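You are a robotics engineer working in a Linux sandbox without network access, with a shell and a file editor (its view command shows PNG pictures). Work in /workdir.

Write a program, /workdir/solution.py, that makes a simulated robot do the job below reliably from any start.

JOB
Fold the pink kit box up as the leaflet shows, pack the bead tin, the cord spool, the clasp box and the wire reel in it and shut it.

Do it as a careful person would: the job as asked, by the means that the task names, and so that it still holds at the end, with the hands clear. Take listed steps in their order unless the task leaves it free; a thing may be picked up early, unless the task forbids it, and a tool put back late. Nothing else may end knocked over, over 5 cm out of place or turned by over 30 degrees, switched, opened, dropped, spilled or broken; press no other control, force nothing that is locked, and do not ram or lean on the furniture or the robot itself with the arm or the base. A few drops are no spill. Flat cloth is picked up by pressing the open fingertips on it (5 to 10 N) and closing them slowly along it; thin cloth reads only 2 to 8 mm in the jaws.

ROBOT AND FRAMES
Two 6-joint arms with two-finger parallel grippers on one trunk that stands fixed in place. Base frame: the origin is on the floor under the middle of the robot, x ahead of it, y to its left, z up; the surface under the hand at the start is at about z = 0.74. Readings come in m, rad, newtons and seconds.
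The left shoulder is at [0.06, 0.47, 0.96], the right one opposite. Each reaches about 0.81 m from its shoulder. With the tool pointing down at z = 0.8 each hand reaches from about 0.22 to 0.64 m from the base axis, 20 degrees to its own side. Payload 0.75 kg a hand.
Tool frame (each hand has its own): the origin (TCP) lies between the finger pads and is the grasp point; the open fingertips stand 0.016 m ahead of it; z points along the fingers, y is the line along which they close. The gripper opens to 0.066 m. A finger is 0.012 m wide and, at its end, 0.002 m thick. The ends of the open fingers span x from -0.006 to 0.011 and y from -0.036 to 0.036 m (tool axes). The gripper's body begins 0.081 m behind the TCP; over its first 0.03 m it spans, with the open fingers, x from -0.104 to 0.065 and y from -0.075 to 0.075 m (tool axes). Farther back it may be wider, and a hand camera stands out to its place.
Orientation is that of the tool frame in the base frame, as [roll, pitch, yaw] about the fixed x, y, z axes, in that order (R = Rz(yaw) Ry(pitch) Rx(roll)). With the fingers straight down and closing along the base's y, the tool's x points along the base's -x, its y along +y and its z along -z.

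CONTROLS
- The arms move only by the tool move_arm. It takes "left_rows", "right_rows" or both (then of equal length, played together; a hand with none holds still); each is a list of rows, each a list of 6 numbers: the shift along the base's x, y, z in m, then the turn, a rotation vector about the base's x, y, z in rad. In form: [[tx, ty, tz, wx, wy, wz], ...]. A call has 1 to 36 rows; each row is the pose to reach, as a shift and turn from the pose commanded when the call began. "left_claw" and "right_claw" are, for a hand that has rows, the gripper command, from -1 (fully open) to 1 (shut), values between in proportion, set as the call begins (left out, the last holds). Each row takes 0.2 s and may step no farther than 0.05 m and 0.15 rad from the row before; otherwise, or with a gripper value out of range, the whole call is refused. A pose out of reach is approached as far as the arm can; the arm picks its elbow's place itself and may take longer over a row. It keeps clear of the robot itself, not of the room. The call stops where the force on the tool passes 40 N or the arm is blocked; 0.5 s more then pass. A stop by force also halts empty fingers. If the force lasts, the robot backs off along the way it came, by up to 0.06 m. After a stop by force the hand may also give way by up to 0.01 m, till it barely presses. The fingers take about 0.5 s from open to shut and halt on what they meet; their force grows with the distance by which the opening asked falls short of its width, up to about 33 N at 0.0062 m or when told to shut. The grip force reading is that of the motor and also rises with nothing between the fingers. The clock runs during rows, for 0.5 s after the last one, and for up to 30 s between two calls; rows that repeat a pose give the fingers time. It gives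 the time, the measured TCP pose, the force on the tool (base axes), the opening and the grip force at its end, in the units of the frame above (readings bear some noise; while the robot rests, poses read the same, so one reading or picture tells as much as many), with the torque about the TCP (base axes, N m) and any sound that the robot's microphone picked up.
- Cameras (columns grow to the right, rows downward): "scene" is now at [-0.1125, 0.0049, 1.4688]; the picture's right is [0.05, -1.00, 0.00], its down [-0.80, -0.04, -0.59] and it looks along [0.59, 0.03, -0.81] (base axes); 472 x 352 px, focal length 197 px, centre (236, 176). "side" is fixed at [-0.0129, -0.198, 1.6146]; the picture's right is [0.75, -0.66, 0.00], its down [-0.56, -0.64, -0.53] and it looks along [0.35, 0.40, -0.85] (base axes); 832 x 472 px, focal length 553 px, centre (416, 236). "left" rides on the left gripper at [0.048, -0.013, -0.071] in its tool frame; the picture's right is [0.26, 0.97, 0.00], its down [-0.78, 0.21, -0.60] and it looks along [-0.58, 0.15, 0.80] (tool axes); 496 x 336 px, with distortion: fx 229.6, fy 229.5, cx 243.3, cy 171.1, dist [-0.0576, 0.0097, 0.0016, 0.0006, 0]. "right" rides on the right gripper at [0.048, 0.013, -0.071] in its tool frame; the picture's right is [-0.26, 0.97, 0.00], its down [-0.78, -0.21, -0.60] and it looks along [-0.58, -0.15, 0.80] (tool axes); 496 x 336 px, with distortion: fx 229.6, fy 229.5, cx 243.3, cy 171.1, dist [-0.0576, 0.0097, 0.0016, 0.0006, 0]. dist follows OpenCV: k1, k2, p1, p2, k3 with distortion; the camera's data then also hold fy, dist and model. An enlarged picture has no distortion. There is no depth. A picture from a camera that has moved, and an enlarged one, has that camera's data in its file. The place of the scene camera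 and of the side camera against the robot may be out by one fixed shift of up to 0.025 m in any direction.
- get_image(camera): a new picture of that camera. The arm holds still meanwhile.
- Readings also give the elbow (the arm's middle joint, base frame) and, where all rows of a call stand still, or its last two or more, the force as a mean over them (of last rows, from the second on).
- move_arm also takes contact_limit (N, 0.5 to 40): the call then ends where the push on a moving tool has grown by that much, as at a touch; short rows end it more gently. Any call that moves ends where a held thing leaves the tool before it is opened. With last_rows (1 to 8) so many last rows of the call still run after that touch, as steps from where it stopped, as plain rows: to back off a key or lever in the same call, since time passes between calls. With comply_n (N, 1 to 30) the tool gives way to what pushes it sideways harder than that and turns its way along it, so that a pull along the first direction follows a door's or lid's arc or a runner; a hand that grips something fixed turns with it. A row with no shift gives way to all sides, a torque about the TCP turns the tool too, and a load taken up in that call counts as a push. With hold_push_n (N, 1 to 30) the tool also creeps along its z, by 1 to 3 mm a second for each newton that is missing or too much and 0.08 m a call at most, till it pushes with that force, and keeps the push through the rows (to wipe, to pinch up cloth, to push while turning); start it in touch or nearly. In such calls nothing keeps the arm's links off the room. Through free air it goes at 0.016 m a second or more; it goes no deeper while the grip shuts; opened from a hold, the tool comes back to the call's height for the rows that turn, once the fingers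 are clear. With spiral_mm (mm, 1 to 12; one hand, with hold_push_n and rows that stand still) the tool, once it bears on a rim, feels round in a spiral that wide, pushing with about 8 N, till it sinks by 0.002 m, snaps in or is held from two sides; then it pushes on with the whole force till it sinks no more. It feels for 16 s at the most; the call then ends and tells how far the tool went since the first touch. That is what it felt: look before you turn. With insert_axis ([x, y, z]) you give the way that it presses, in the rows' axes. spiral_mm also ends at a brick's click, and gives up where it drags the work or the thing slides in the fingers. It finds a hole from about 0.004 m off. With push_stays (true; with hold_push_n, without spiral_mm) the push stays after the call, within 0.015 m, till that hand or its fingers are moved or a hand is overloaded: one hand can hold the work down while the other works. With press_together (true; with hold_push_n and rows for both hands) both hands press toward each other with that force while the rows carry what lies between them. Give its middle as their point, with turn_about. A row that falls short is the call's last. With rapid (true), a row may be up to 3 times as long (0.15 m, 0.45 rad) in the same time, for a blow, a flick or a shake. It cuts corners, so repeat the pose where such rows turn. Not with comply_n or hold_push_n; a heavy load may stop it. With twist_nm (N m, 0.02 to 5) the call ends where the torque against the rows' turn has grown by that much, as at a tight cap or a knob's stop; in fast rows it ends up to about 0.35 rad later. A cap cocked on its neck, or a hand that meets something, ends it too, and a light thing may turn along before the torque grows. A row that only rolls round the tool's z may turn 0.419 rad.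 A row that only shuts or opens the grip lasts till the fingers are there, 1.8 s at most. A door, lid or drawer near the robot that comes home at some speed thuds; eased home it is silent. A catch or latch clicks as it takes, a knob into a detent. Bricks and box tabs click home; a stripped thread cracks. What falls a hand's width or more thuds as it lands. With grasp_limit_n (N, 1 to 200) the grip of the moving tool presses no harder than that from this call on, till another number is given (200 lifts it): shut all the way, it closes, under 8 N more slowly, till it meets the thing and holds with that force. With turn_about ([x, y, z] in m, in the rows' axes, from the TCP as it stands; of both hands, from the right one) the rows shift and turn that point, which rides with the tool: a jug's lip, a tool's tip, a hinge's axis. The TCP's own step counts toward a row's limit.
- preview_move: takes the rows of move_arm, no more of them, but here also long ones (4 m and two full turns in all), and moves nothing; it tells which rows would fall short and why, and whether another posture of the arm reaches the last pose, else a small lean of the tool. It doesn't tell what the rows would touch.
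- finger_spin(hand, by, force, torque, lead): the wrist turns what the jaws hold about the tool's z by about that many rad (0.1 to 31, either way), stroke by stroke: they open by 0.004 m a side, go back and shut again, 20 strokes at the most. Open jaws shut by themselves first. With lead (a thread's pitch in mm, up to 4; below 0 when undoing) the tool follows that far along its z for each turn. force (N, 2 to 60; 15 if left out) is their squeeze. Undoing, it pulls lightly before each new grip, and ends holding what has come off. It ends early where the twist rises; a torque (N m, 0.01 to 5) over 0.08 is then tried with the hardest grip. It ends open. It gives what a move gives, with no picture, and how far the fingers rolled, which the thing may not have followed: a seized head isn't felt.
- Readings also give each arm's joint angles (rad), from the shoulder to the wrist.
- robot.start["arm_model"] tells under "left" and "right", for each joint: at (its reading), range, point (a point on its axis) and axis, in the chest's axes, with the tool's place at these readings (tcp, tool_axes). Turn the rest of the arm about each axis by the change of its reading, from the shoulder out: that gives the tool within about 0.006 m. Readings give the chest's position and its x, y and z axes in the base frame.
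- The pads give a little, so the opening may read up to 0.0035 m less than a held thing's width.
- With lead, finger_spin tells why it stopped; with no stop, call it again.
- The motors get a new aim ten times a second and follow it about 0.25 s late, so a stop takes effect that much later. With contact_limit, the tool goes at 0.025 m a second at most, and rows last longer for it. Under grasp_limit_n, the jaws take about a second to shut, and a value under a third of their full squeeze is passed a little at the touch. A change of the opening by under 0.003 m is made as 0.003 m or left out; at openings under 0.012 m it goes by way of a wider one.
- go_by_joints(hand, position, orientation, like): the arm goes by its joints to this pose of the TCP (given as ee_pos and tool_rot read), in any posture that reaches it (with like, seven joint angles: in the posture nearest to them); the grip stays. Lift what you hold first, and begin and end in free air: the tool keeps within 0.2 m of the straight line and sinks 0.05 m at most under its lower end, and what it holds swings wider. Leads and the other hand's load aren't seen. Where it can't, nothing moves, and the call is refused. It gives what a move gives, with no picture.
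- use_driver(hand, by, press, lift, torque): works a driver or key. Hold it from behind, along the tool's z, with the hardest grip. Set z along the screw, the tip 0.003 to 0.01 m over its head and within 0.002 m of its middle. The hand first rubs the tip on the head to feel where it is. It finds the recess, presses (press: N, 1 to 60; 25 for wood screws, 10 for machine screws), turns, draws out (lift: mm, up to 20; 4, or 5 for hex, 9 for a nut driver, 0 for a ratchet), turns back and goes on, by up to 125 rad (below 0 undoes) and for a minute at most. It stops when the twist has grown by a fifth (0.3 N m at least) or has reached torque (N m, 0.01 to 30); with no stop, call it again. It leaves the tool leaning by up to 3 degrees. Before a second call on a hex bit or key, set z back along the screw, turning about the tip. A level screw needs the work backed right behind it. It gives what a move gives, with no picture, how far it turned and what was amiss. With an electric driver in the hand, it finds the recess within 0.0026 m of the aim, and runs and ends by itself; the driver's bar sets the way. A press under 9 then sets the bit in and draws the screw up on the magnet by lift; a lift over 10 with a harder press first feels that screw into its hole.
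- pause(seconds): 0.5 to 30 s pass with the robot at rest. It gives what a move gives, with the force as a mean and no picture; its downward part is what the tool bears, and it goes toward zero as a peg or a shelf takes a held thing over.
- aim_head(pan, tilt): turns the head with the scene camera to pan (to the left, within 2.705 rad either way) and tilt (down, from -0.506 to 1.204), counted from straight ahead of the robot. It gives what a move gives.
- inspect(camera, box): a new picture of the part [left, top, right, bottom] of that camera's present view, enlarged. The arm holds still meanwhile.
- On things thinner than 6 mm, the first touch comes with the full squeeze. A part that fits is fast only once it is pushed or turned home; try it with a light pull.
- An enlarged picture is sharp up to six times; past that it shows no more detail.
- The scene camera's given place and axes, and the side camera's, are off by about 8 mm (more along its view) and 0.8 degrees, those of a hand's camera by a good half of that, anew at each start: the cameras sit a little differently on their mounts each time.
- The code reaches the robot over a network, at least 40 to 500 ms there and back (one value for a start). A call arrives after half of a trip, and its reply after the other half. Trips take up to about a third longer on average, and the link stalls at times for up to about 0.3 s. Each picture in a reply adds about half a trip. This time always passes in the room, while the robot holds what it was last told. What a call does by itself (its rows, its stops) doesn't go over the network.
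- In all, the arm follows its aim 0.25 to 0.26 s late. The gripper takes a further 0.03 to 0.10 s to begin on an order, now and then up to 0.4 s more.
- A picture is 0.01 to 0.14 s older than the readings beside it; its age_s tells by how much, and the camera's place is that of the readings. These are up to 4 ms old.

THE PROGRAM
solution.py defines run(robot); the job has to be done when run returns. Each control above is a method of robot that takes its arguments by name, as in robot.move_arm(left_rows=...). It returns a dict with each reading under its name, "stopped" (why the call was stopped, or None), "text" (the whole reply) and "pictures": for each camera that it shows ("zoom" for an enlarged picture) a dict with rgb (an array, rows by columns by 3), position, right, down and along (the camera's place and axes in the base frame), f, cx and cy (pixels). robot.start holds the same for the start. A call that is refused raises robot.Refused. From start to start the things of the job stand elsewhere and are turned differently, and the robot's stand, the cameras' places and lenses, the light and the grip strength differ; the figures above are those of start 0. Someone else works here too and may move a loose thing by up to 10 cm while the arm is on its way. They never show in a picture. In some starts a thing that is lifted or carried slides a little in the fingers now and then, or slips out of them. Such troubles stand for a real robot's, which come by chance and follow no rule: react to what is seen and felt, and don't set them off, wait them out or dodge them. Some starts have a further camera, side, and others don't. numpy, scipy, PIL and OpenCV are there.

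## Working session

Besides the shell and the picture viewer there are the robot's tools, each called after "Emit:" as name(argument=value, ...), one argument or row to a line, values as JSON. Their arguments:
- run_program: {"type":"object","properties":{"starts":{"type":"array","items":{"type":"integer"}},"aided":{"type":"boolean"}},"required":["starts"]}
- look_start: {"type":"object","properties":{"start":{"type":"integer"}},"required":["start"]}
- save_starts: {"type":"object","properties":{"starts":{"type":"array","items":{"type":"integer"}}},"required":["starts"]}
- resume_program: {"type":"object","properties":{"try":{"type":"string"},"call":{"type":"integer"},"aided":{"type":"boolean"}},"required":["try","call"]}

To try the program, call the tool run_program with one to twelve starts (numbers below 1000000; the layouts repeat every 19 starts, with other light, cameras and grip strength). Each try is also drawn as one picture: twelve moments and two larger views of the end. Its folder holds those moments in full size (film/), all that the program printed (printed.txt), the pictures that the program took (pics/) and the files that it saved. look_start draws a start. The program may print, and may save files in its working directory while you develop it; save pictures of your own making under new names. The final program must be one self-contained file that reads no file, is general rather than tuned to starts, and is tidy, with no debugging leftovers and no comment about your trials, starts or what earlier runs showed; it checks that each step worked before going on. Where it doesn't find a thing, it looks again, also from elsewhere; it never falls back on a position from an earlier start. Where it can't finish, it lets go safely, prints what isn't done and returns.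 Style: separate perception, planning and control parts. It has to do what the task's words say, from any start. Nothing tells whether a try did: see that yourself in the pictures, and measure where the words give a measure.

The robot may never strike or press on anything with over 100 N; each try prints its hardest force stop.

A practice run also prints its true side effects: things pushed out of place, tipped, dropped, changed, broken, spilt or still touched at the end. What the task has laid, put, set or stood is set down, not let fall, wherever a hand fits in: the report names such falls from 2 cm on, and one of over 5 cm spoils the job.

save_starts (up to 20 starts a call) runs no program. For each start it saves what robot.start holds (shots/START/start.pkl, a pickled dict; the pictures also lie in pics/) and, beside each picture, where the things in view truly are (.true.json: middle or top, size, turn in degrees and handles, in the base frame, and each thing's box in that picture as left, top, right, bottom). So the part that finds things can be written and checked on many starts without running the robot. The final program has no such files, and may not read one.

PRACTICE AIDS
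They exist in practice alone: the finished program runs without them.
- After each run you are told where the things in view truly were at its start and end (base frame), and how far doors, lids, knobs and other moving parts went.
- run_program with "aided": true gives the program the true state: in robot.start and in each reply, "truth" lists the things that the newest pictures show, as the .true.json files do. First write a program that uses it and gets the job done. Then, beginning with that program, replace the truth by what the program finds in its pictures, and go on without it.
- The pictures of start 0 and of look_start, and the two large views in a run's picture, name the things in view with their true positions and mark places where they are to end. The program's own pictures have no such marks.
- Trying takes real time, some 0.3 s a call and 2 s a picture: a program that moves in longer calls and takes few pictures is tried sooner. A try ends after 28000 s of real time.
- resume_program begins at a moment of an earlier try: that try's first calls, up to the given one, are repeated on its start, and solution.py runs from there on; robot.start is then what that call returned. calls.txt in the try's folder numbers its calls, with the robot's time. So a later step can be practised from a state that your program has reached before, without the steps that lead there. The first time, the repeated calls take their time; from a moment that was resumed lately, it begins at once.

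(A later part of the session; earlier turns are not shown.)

```bash
cd /workdir && cat dev/src/75_fold.py dev/src/85_shut.py
```

```text
# ======================================================================== the job: folding

BLADE_GAP, BLADE_TILT = 56 * MM, 50


def lift_by_ear(bench, side):
    """Pinches a front ear of the flat box by its edges and raises it; gives the pose in which to let go."""
    body, arm = bench.body, bench.arms[side]
    way = Way(bench.box.at(-127.5, 109.7 * SIDES[side], 0), lean(bench.box))
    bench.hover(side, way, 42 * MM)
    aim = body.line_up(side, shifted(way, 0.006 * EZ))
    body.go(side, shifted(aim, -0.007 * EZ), step=0.002)
    if not 28 * MM < body.grip(side, SHUT, 10) < 39 * MM:
        raise Failed("the ear was missed")
    body.go(side, shifted(way, 0.034 * EZ), step=0.005)
    return shifted(way, 0.010 * EZ)


def lift_by_side(bench, side, x, rise):
    """Takes a standing side wall by its faces and raises the box's front; gives the pose in which to let go."""
    body, box, sign = bench.body, bench.box, SIDES[side]
    way = Way(box.on(side + " side", MM * np.array([x, 110 * sign, 0])),
              lean(box, 90 - box.angles[side + " side"] / DEG, -90 * sign))
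    above = shifted(way, -0.035 * way.rotation[:, 2])
    bench.hover(side, above, 24 * MM)
    body.go(side, above, way, step=0.012)
    body.grip(side, SHUT, 20)

    def lifted(share):
        rolled = swung(way, box.at(x, 86.5 * sign, 0), -sign * 3 * DEG * box.axes[:, 0])
        return swung(rolled, box.at(290, 0, 0), share * rise / ((290 - x) * MM) * box.axes[:, 1])
    body.go(side, lifted(0.2), lifted(1), step=0.005)
    return lifted(0.25)


def slide_under(bench, side, stroke, inward, release):
    """Slides a fingertip under the panel that the other hand holds up, which then lets go."""
    body, helper = bench.body, OTHER[side]
    under = shifted(stroke.way(0), 5 * MM * EZ)
    before = shifted(under, -0.03 * inward)
    bench.hover(side, before, stroke.gap)
    body.go(side, shifted(before, 0.012 * EZ))
    body.go(side, before, under, step=0.006)
    body.go(helper, release, step=0.006)
    body.grip(helper, max(bench.arms[helper].gap + 7 * MM, 20 * MM))
    body.go(helper, shifted(release, -0.04 * release.rotation[:, 2]), step=0.012)


def hold_down(bench, side, x, y, rotation, gap=SHUT, force=20):
    way = Way(bench.box.at(x, y, 3), rotation)
    bench.hover(side, way, gap)
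    bench.press({side: way}, force)


def crease(bench, side, stroke, start, angle, most):
    """Pushes a panel round to an angle with up to most newtons, lets the crease set and backs off."""
    body, arm = bench.body, bench.arms[side]
    end, push = stroke.angle_for(angle), stroke.push
    body.follow({side: stroke.arc(start, end, push)})
    for _ in range(7):
        lack = angle - stroke.pushed(arm.pose)
        if lack < 2 * DEG or push >= most:
            break
        q, aim = arm.drive(stroke.way(end, 1))
        give = stroke.way(end, 1).force @ arm.model.tip_jacobian(q) @ aim
        push = min(push + min(lack * stroke.radius / give, 6), most)
        body.follow({side: [stroke.way(end, push)]})
    body.wait(5)
    bench.note(f"{stroke.name} {push:.0f} N", stroke.pushed(arm.pose))
    body.follow({side: [arm.target._replace(force=arm.target.force * share) for share in (0.6, 0.3)]
                 + stroke.arc(end, stroke.angle_for(0.45 * angle) - 5 * DEG)})


def fold_side(bench, side):
    helper, sign = OTHER[side], SIDES[side]

    def planned():
        return Stroke(bench.box, side + " side", [(angle, -5, y * sign, BLADE_TILT, -90 * sign)
                                                  for angle, y in ((55, 120), (70, 125.5))], BLADE_GAP)
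    if bench.box.angles[helper + " side"] < 30 * DEG:
        release = lift_by_ear(bench, helper)
    else:
        release = lift_by_side(bench, helper, -52, 44 * MM)
    bench.note("lifted", 0)
    slide_under(bench, side, planned(), -sign * bench.box.axes[:, 1], release)
    hold_down(bench, helper, 0, -5 * sign, lean(bench.box, 30, 90 * sign))
    bench.see_box()
    stroke = planned()
    crease(bench, side, stroke, 10 * DEG, 147 * DEG, 26)
    bench.body.go(side, bench.raised(side, 0.09))
    bench.unpress(helper)
    bench.park()
    bench.see_box()


def fold_ear(bench, side, end):
    """end is -1 for the front ear and 1 for the back one."""
    sign, panel = SIDES[side], f"{side} {'back' if end > 0 else 'front'} ear"
    box = bench.box.folded({side + " side": bench.box.angles[side + " side"] - 11 * DEG})
    leans = [(0, 20, -125)] if end > 0 else [(10, 14, -70), (75, 23, -25)]
    stroke = Stroke(box, panel, [(angle, 111 * end, 110 * sign, tilt, toward * sign) for angle, tilt, toward in leans])
    start = stroke.angle_for(box.angles[panel]) - 3 * DEG
    bench.hover(side, stroke.way(start), SHUT)
    bench.body.go(side, stroke.way(start), step=0.012)
    crease(bench, side, stroke, start, 138 * DEG, 6)
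    bench.body.go(side, bench.raised(side))
    bench.see_box()


def fold_ears(bench, side):
    helper = OTHER[side]
    hold_down(bench, helper, 0, 22 * SIDES[helper], lean(bench.box, 30, 90 * SIDES[side]))
    for end in (1, -1):
        fold_ear(bench, side, end)
    bench.unpress(helper)
    bench.park()


def raise_front(bench):
    """Folds the front wall up, with the inner wall still in line with it."""
    body = bench.body

    def planned():
        return Stroke(bench.box, "front wall", [(angle, -156, -66, BLADE_TILT, toward, toward + 90)
                                                for angle, toward in ((0, 115), (23, 92))], BLADE_GAP)
    release = lift_by_side(bench, "left", -42, 28 * MM)
    bench.note("lifted", 0)
    slide_under(bench, "right", planned(), bench.box.axes[:, 1], release)
    hold_down(bench, "left", 14, 18, lean(bench.box, 30, -130), force=24)
    bench.see_box()
    stroke = planned()
    body.follow({"right": stroke.arc(4 * DEG, 88 * DEG, 2)})
    body.wait(4)
    bench.note("wall", 0)
    body.follow({"right": stroke.arc(88 * DEG, 40 * DEG)})
    body.go("right", shifted(bench.arms["right"].target, -0.07 * bench.box.axes[:, 1]), PARK["right"])
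    bench.see_box()


def roll_front(bench):
    """Rolls the inner wall over the ears, pinches it to the front wall and rocks it till its tabs click."""
    body, box, arm = bench.body, bench.box, bench.arms["right"]
    start, gap = box.angles["front wall"] / DEG, 43 * MM
    before = shifted(roll_way(box, start, 0, SHUT), -0.008 * box.axes[:, 0])
    bench.hover("right", before, SHUT, 0.115)
    body.go("right", before, step=0.012)
    body.follow({"right": [roll_way(box, wall, 0, SHUT) for wall in np.linspace(start, 78, 8)]})
    body.go("right", roll_way(box, 78, 0, gap), step=0.008, gap=gap)
    body.follow({"right": [roll_way(box, min(angle, 91), max(angle - 91, 0), gap) for angle in range(81, 212, 5)]})
    for roll, gap in ((140, 33 * MM), (160, 23 * MM)):
        body.go("right", roll_way(box, 91, roll, gap), step=0.004, gap=gap)
    body.go("right", Way(box.at(-63, -30, 14), arm.target.rotation), step=0.003)
    body.heard = ""
    body.grip("right", SHUT)
    for _ in range(3):
        body.go("right", *(Way(box.at(-67.5, -30, 15), lean(box, tilt, 0, 270)) for tilt in (3, 6, 9, 9, 6, 3, 0, -4, 0)))
        if body.heard.count("click") >= 2:
            break
    body.grip("right", 24 * MM)
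    bench.park("right")
    bench.unpress("left")
    bench.park("left")
    bench.see_box()


def take_box(bench, side, way):
    """Grips the tray's double front wall."""
    bench.hover(side, way, 24 * MM)
    bench.body.go(side, way, step=0.012)
    if not 5 * MM < bench.body.grip(side, SHUT, 25) < 14 * MM:
        raise Failed("the front wall was missed")


def lift_by_front(bench, side, spot):
    """Brings the tray to a spot and raises the lid off the table; gives the pose in which to let go."""
    grip = 10 * SIDES[side], 90 * SIDES[side]
    take_box(bench, side, front_grip(bench.box, *grip))
    box = bench.box = Box(*bench.spot(*spot), 0.0, bench.box.angles)
    way = front_grip(box, *grip)
    raised = swung(shifted(way, 0.010 * EZ), box.at(-73, 0, 10), -4 * DEG * box.axes[:, 1])
    bench.body.go(side, shifted(bench.arms[side].target, 0.006 * EZ), raised, step=0.008)
    return swung(way, box.at(-73, 0, 0), -2 * DEG * box.axes[:, 1])


def fold_on_lid(bench, side, panel, keys, angle, hold):
    helper, sign = OTHER[side], SIDES[side]
    release = lift_by_front(bench, helper, LID_SPOT)
    bench.note("lifted", 0)
    slide_under(bench, side, Stroke(bench.box, panel, keys, BLADE_GAP), -sign * bench.box.axes[:, 1], release)
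    hold_down(bench, helper, *hold, lean(bench.box, 30, 90 * sign, -90 * sign), 50 * MM)
    bench.see_box()
    crease(bench, side, Stroke(bench.box, panel, keys, BLADE_GAP), 10 * DEG, angle, 20)
    bench.body.go(side, shifted(bench.arms[side].target, 0.035 * sign * bench.box.axes[:, 1]), step=0.012)
    bench.body.go(side, bench.raised(side, 0.09))
    bench.unpress(helper)
    bench.park()
    bench.see_box()


def fold_flap(bench):
    fold_on_lid(bench, "right", "lid flap", [(angle, 280, -54, BLADE_TILT, toward, toward + 90)
                                             for angle, toward in ((10, 78), (45, 92))], 92 * DEG, (168, 0))


def fold_wing(bench, side):
    sign = SIDES[side]
    fold_on_lid(bench, side, side + " lid wing", [(angle, 197, y * sign, BLADE_TILT, -90 * sign)
                                                  for angle, y in ((55, 108), (70, 113.5))], 150 * DEG, (178, -12 * sign))


def raise_back(bench):
    """Turns the lid up like a page, so that the back wall folds up with it."""
    body = bench.body
    keys = [(angle, 160, -69, BLADE_TILT, 90, spin) for angle, spin in ((10, 180), (85, 265))]
    release = lift_by_front(bench, "left", PACKING_SPOT)
    slide_under(bench, "right", Stroke(bench.box, "back wall", keys, BLADE_GAP), bench.box.axes[:, 1], release)
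    hold_down(bench, "left", -8, 5, lean(bench.box, 20, -90, 90), 50 * MM)
    bench.see_box()
    stroke = Stroke(bench.box, "back wall", keys, BLADE_GAP)
    body.follow({"right": stroke.arc(4 * DEG, 90 * DEG, 2)})
    body.wait(4)
    bench.note("back", 0)
    body.follow({"right": stroke.arc(90 * DEG, 45 * DEG)})
    body.go("right", shifted(bench.arms["right"].target, -0.07 * bench.box.axes[:, 1]), PARK["right"])
    bench.unpress("left")
    bench.park("left")
    bench.see_box()


# ======================================================================== the job: shutting


def turn_box(bench):
    """Slides the box round by its front wall until that faces the right hand, which keeps hold."""
    body, start = bench.body, bench.box
    take_box(bench, "right", front_grip(start, 0, 90, 32))
    places = np.linspace([start.x, start.y, start.yaw], [*bench.spot(*SHUTTING_SPOT), 90 * DEG], 18)
    body.follow({"right": [shifted(front_grip(Box(*place), 0, 90, 32), 2 * MM * EZ) for place in places]})
    bench.box = Box(*places[-1], start.angles)
    hold = front_grip(bench.box, 0, 90, 32)
    body.go("right", hold, hold._replace(force=-6 * EZ))
    bench.see_box()


def fence(box, tilt, x=-73, height=32, push=0):
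    """Pose with the right hand's lower fingertip on the front wall and its upper one over that wall."""
    rotation = lean(box, tilt, 0, 90)
    return Way(box.at(x, 0, height) + rotation[:, 1] * FENCE_GAP / 2, rotation, push * box.axes[:, 0])


FENCE_GAP = 31 * MM


def lid_stroke(box):
    return Stroke(box.folded({"back wall": 90 * DEG}), "lid",
                  [(angle, x, 0, tilt, 180, 0) for angle, x, tilt in ((0, 188, 38), (45, 182, 30), (66, 172, 24), (88, 172, 20))])


def shut_a(bench):
    body, box = bench.body, bench.box
    lid = lid_stroke(box)
    back = Stroke(box, "back wall", [(angle, x, 0, tilt, 180, 0) for angle, x, tilt in ((45, 226, 46), (66, 222, 42), (88, 188, 38))])
    scoop = [shifted(way, 9 * MM * box.axes[:, 0]) for way in back.arc(box.angles["back wall"] - 2 * DEG, 88 * DEG)]
    beyond = shifted(scoop[0], 0.025 * box.axes[:, 0])
    bench.hover("left", beyond, OPEN, 0.19)
    body.go("left", beyond, scoop[0], step=0.015)
    body.follow({"left": scoop + lid.pushing(range(0, 21, 4), 3)})
    snap(bench, "lid 20")
    body.go("right", front_grip(box, 0, 90, 32))
    body.go("right", fence(box, 0), gap=FENCE_GAP, grasp_limit_n=200)
    body.follow({"right": [fence(box, tilt) for tilt in np.linspace(6, 60, 10)]})
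    snap(bench, "fence")
    body.follow({"left": lid.pushing(range(22, 59, 4), 3.5)})
    snap(bench, "lid 58")
    body.go("right", fence(box, 60, -115, 38), step=0.008)
    body.follow({"left": lid.pushing(range(60, 69, 2), 4)})
    bench.see_box()
    save("ajar", bench)


def shut_b(bench):
    body, box = bench.body, bench.box
    lid = lid_stroke(box)
    body.go("right", fence(box, 62, -112, 75), fence(box, 62, -92, 75), step=0.012)
    body.go("right", fence(box, 62, -86, 60), fence(box, 62, -79, 49, 2), fence(box, 62, -72, 44, 6), step=0.004)
    snap(bench, "nudged", True)
    body.follow({"left": lid.pushing(range(70, 81, 2), 7),
                 "right": [fence(box, tilt, -72, height, 6) for tilt, height in np.linspace((62, 41), (66, 26), 6)]})
    snap(bench, "tucked", True)
    assert body.robot.truth["lid"]["now"] > 74
    body.go("right", fence(box, 64, -78, 28), fence(box, 55, -110, 40), step=0.007)
    bench.park("right")
    snap(bench, "free")
    body.follow({"left": lid.pushing(range(82, 93, 2), 9)})
    body.wait(6)
    snap(bench, "down")
    bench.park("left")
    snap(bench, "let go", True)
    assert body.robot.truth["lid"]["now"] > 74
    way = Way(bench.box.at(-48, 0, 51), lean(bench.box, 15, 180, 0))
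    bench.hover("left", way, OPEN, 0.11)
    bench.press({"left": way}, 15)
    snap(bench, "pressed")
    bench.unpress("left")
    bench.park("left")
    bench.see_box()
    for _ in range(2):
        body.wait(20)
        bench.see_box()
```

```bash
cd /workdir && cat dev/x0.py dev/x.py dev/devkit.py dev/build.py dev/show.sh dev/off.py
```

```text
def snap(bench,tag,side=False,c=(0,0),h=(140,150)):
    body,box=bench.body,bench.box
    v=body.look([box.at(c[0]+x*h[0],c[1]+y*h[1],z) for x in(-1,1) for y in(-1,1) for z in(0,90)])
    log(tag,body.robot.state(),*[(s[0],box.local(a.pose.tip),a.force@box.axes,round(a.gap/MM,1)) for s,a in body.arms.items() if a.pose.tip[2]<0.9])
    if side:
        sv=View(SIDEPIC(body));p=sv.project(np.array([box.at(c[0]+x*h[0],c[1]+y*h[1],z) for x in(-1,1) for y in(-1,1) for z in(0,50)]))
        body.robot.inspect(camera='side',box=np.clip([p.min(0),p.max(0)],0,sv.rgb.shape[1::-1]).astype(int).ravel().tolist())
    return v
_SP=[]
def SIDEPIC(body):
    if not _SP: _SP.append(body.robot.get_image(camera='side')['pictures']['side'])
    return _SP[0]
def micro(body,side,p,r=0.02):
    m=body.mount(side);s=(np.asarray(p)-m[1])@m[0];u=s[:2]/s[2]*229.6+[243.3,171.1];h=r/s[2]*229.6
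    body.robot.inspect(camera=side,box=np.clip([u-[h*1.47,h],u+[h*1.47,h]],0,[496,336]).astype(int).ravel().tolist())
# ---- clearance logger
from scipy.spatial import ConvexHull
def _piece(secs):
    v=np.array([[x,y,-b] for b,x0,x1,y0,y1 in secs for x in(x0,x1) for y in(y0,y1)],float)*MM
    pts=np.vstack([a+(c-a)*np.linspace(0,1,7)[:,None] for a,c in itertools.combinations(v,2)])
    return ConvexHull(v).equations,np.unique(pts.round(4),axis=0)
_HP={}
def hand_pieces(gap,side):
    k=(round(gap/MM),side)
    if k not in _HP:
        g=k[0]/2;c=-13*SIDES[side];P={}
        for s in(1,-1): P['finger%d'%s]=_piece([(0,-5.5,5.5,s*g,s*(g+1.8)),(54,-25,17,s*(g+5.7),s*(g+26.5)),(93,-28,20,s*(g+5),s*(g+26.5))])
        P['rail']=_piece([(93,-25,19,-75,75),(120,-25,19,-75,75)]);P['body']=_piece([(120,-32,28,-45,45),(240,-32,28,-35,35)])
        P['d405']=_piece([(105,-116,-53,-25,25),(170,-116,-30,-25,25)]);P['cube']=_piece([(80,37,62,c-13,c+13),(100,37,62,c-13,c+13)])
        _HP[k]=P
    return _HP[k]
def clearances(ways,gaps):
    out=[];W={s:{n:ways[s].tip+p[1]@ways[s].rotation.T for n,p in hand_pieces(gaps[s],s).items()} for s in SIDES}
    for s in SIDES:
        for n,p in W[s].items():
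            out.append((np.maximum(p[:,0]-0.17,p[:,2]-0.83).min(),s+' '+n+' deck'))
            if not n.startswith('finger'): out.append((p[:,2].min()-TABLE,s+' '+n+' table'))
        if np.linalg.norm(ways['left'].tip-ways['right'].tip)<0.3:
            o=OTHER[s]
            for m,p in W[o].items():
                l=(p-ways[s].tip)@ways[s].rotation
                for n,(eq,_) in hand_pieces(gaps[s],s).items(): out.append(((l@eq[:,:3].T+eq[:,3]).max(1).min(),f'{s} {n} {o} {m}'))
    return min(out)
_follow=Body.follow
VERBOSE=False
def follow(self,paths,gaps=None,**o):
    g={s:(gaps or {}).get(s) if (gaps or {}).get(s) is not None else a.gap for s,a in self.arms.items()}
    n=max(map(len,paths.values()));worst=(1,'')
    for k in sorted(set(list(range(0,n,3))+[n-1])):
        w={s:paths[s][min(k,len(paths[s])-1)] if s in paths else a.pose for s,a in self.arms.items()}
        worst=min(worst,clearances(w,g))
    if worst[0]<0.008: log('   !! clearance',round(worst[0]/MM),worst[1],'call',self.robot.n+1)
    assert worst[0]>-0.012,worst
    for s,p in paths.items():
        bad=[q for q in(self.arms[s].model.solve(*w[:2]) for w in p) if not comfortable(q)]
        if bad: log('   !! uneasy',s,np.round(bad[len(bad)//2],2).tolist(),len(bad),'of',len(p),'call',self.robot.n+1)
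    _follow(self,paths,gaps,**o)
    if VERBOSE: log('     .',self.robot.n,*[f"{s[0]} e{(self.arms[s].pose.tip-self.arms[s].target.tip)/MM} f{self.arms[s].force}" for s in paths])
Body.follow=follow
_see_blank=Bench.see_blank
def see_blank(self):
    _see_blank(self);log('blank',round(self.box.x/MM,1),round(self.box.y/MM,1),round(self.box.yaw/DEG,1),self.body.robot.state())
Bench.see_blank=see_blank
_cal=calibrate_arm
def calibrate_arm(model,mount,shots):
    t=time.process_time();n=_cal(model,mount,shots);log('cal',model.side,n,len(shots),model.error/ERROR_SPREAD,round(time.process_time()-t));return n
def true_pose(T):
    """true box origin and yaw, from the creases' pivots"""
    A=[PANELS[k].pivot[:2] for k in T if k in PANELS and PANELS[k].parent=='floor'];B=[T[k]['pivot'][:2] for k in T if k in PANELS and PANELS[k].parent=='floor']
    A,B=np.array(A),np.array(B);a,b=A-A.mean(0),B-B.mean(0);yaw=np.arctan2((a[:,0]*b[:,1]-a[:,1]*b[:,0]).sum(),(a*b).sum())
    return Box(*(B.mean(0)-turn(EZ*yaw)[:2,:2]@A.mean(0)),yaw)
def mine(bench,p):
    t,m=bench.gauge;return m.at(*t.local(np.array(p,float)))
def see_board(self):
    self.body.look();t=self.body.robot.truth['goods board'];self.board=Place(mine(self,t['centre'])[:2],t['yaw']*DEG);log('board',t['centre'],t['yaw'])
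if not hasattr(Bench,'see_board'): Bench.see_board=see_board
def save(name,bench):
    s=bench.shots;bench.shots={};checkpoint(name,bench,bench.body.robot);bench.shots=s
def see_box(self):
    box=self.box
    self.body.look([box.on(n,c*1.12) for n,p in PANELS.items() for c in p.corners if 'lid' not in n or self.whole]);T=self.body.robot.truth
    t=true_pose(T);g,m=self.gauge
    self.box=Box(*mine(self,t.origin)[:2],t.yaw-g.yaw+m.yaw,box.angles|{k:v['now']*DEG for k,v in T.items() if 'now' in v})
    log('box',self.body.robot.state())
    record(self)
def record(self):
    r=self.body.robot
    pickle.dump(dict(truth=r.truth,axes=self.body.scene.axes,position=self.body.scene.position,box=_plain(self.box),hands={s:(tuple(a.pose[:2]),a.gap) for s,a in self.arms.items()}),open(f'seen_{r.n:03d}.pkl','wb'))
Bench.whole=False
if not hasattr(Bench,'see_box'): Bench.see_box=see_box
def note(self,name,a): snap(self,f'{name} {a/DEG:.0f}',c=(60,0) if self.whole else (0,0),h=(200,130) if self.whole else (140,150))
Bench.note=note
def main(robot):
    bench=restore(robot);Bench.whole=True
    bench.box.angles["back wall"]=42*DEG
    bench.see_box()
    turn_box(bench);save("turned",bench)
    shut_a(bench)
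    shut_b(bench)
import pickle,base64,zlib,traceback,time
np.set_printoptions(precision=1,suppress=True,linewidth=170)
_F=open('out.txt','w')
def log(*a): print(*a,file=_F,flush=True)
class Spy:
    def __init__(s,r,n=0): s.r=r;s.n=n;s.start=r.start;s.Refused=r.Refused;s.truth={};s.t=0
    def __getattr__(s,k):
        f=getattr(s.r,k)
        def g(**kw):
            s.n+=1;r=f(**kw);s.t=r.get('t',s.t)
            if k in('inspect','get_image'): s.truth={t['name'].replace('pink kit box ',''):t for t in r.get('truth',[])}
            else:
                for l in r['text'].split('\n'):
                    if not l.startswith(('t:','left_','right_','chest','head','left joints','right joints','stops so far')): log('   >>',s.n,l)
            return r
        return g
    def state(s):
        b=s.truth.get('pink kit box',{})
        return f"[{s.n} t{s.t:.0f}] "+' '.join(f"{''.join(w[0] for w in k.split())}={v['now']:.0f}" for k,v in sorted(s.truth.items()) if 'now' in v and abs(v['now'])>0.9)+f" {b.get('centre')} {b.get('yaw',-90)+90} tilt {b.get('tilt')}"
def _plain(o):
    if type(o).__module__ in('builtins','numpy') or isinstance(o,np.generic):
        if isinstance(o,dict): return {k:_plain(v) for k,v in o.items()}
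        if type(o) in(list,tuple): return type(o)(_plain(v) for v in o)
        return o
    if isinstance(o,Spy): return {'__spy__':o.n}
    if isinstance(o,tuple): return {'__nt__':type(o).__name__,'v':[_plain(v) for v in o]}
    return {'__cls__':type(o).__name__,'id':id(o),'d':_plain(o.__dict__)}
def _build(o,spy,memo):
    if isinstance(o,dict):
        if '__spy__' in o: spy.n=o['__spy__'];return spy
        if '__nt__' in o: return globals()[o['__nt__']](*[_build(v,spy,memo) for v in o['v']])
        if '__cls__' in o:
            if o['id'] not in memo:
                x=memo[o['id']]=object.__new__(globals()[o['__cls__']]);x.__dict__.update(_build(o['d'],spy,memo))
            return memo[o['id']]
        return {k:_build(v,spy,memo) for k,v in o.items()}
    if type(o) in(list,tuple): return type(o)(_build(v,spy,memo) for v in o)
    return o
def checkpoint(name,obj,spy):
    pickle.dump(_plain(obj),open(f'ck_{name}.pkl','wb'));log('CHECKPOINT',name,'call',spy.n)
def restore(spy): return _build(pickle.loads(zlib.decompress(base64.b64decode(STATE))),spy,{})
def run(robot):
    try: main(Spy(robot))
    except Exception: log(traceback.format_exc());print('EXC')
import sys,glob,base64,zlib
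src=''.join(open(f).read() for f in sorted(glob.glob('/workdir/dev/src/*.py')))
if len(sys.argv)>1:
    src+='\n'+open('/workdir/dev/devkit.py').read()
    for a in sys.argv[1:]:
        if a.endswith('.pkl'): src+='\nSTATE=%r\n'%base64.b64encode(zlib.compress(open(a,'rb').read())).decode()
        else: src+='\n'+open(a).read()
open('/workdir/solution.py','w').write(src.rstrip()+'\n')
compile(src,'solution.py','exec')
#!/bin/bash
# show.sh [cols scale pattern]: last run's log and a montage of its zooms
d=$(ls -dt /workdir/runs/*/ | head -1); [ -n "$RUN" ] && d=/workdir/runs/$RUN/
date; echo $d; sed 's/array//g; s/  */ /g; s/[(),]//g' $d/out.txt | cut -c1-250
python3 /workdir/dev/mont.py ${1:-3} ${2:-1.0} $(ls $d/pics/*_zoom.png | ${3:-cat})
import glob,json,pickle,sys,os
from PIL import Image
exec(''.join(open(f).read() for f in sorted(glob.glob('/workdir/dev/src/*.py'))))
np.set_printoptions(precision=2,suppress=True,linewidth=170)
def load(f):
    d=json.load(open(f[:-4]+'.json'));d['rgb']=np.array(Image.open(f).convert('RGB'));return View(d)
```

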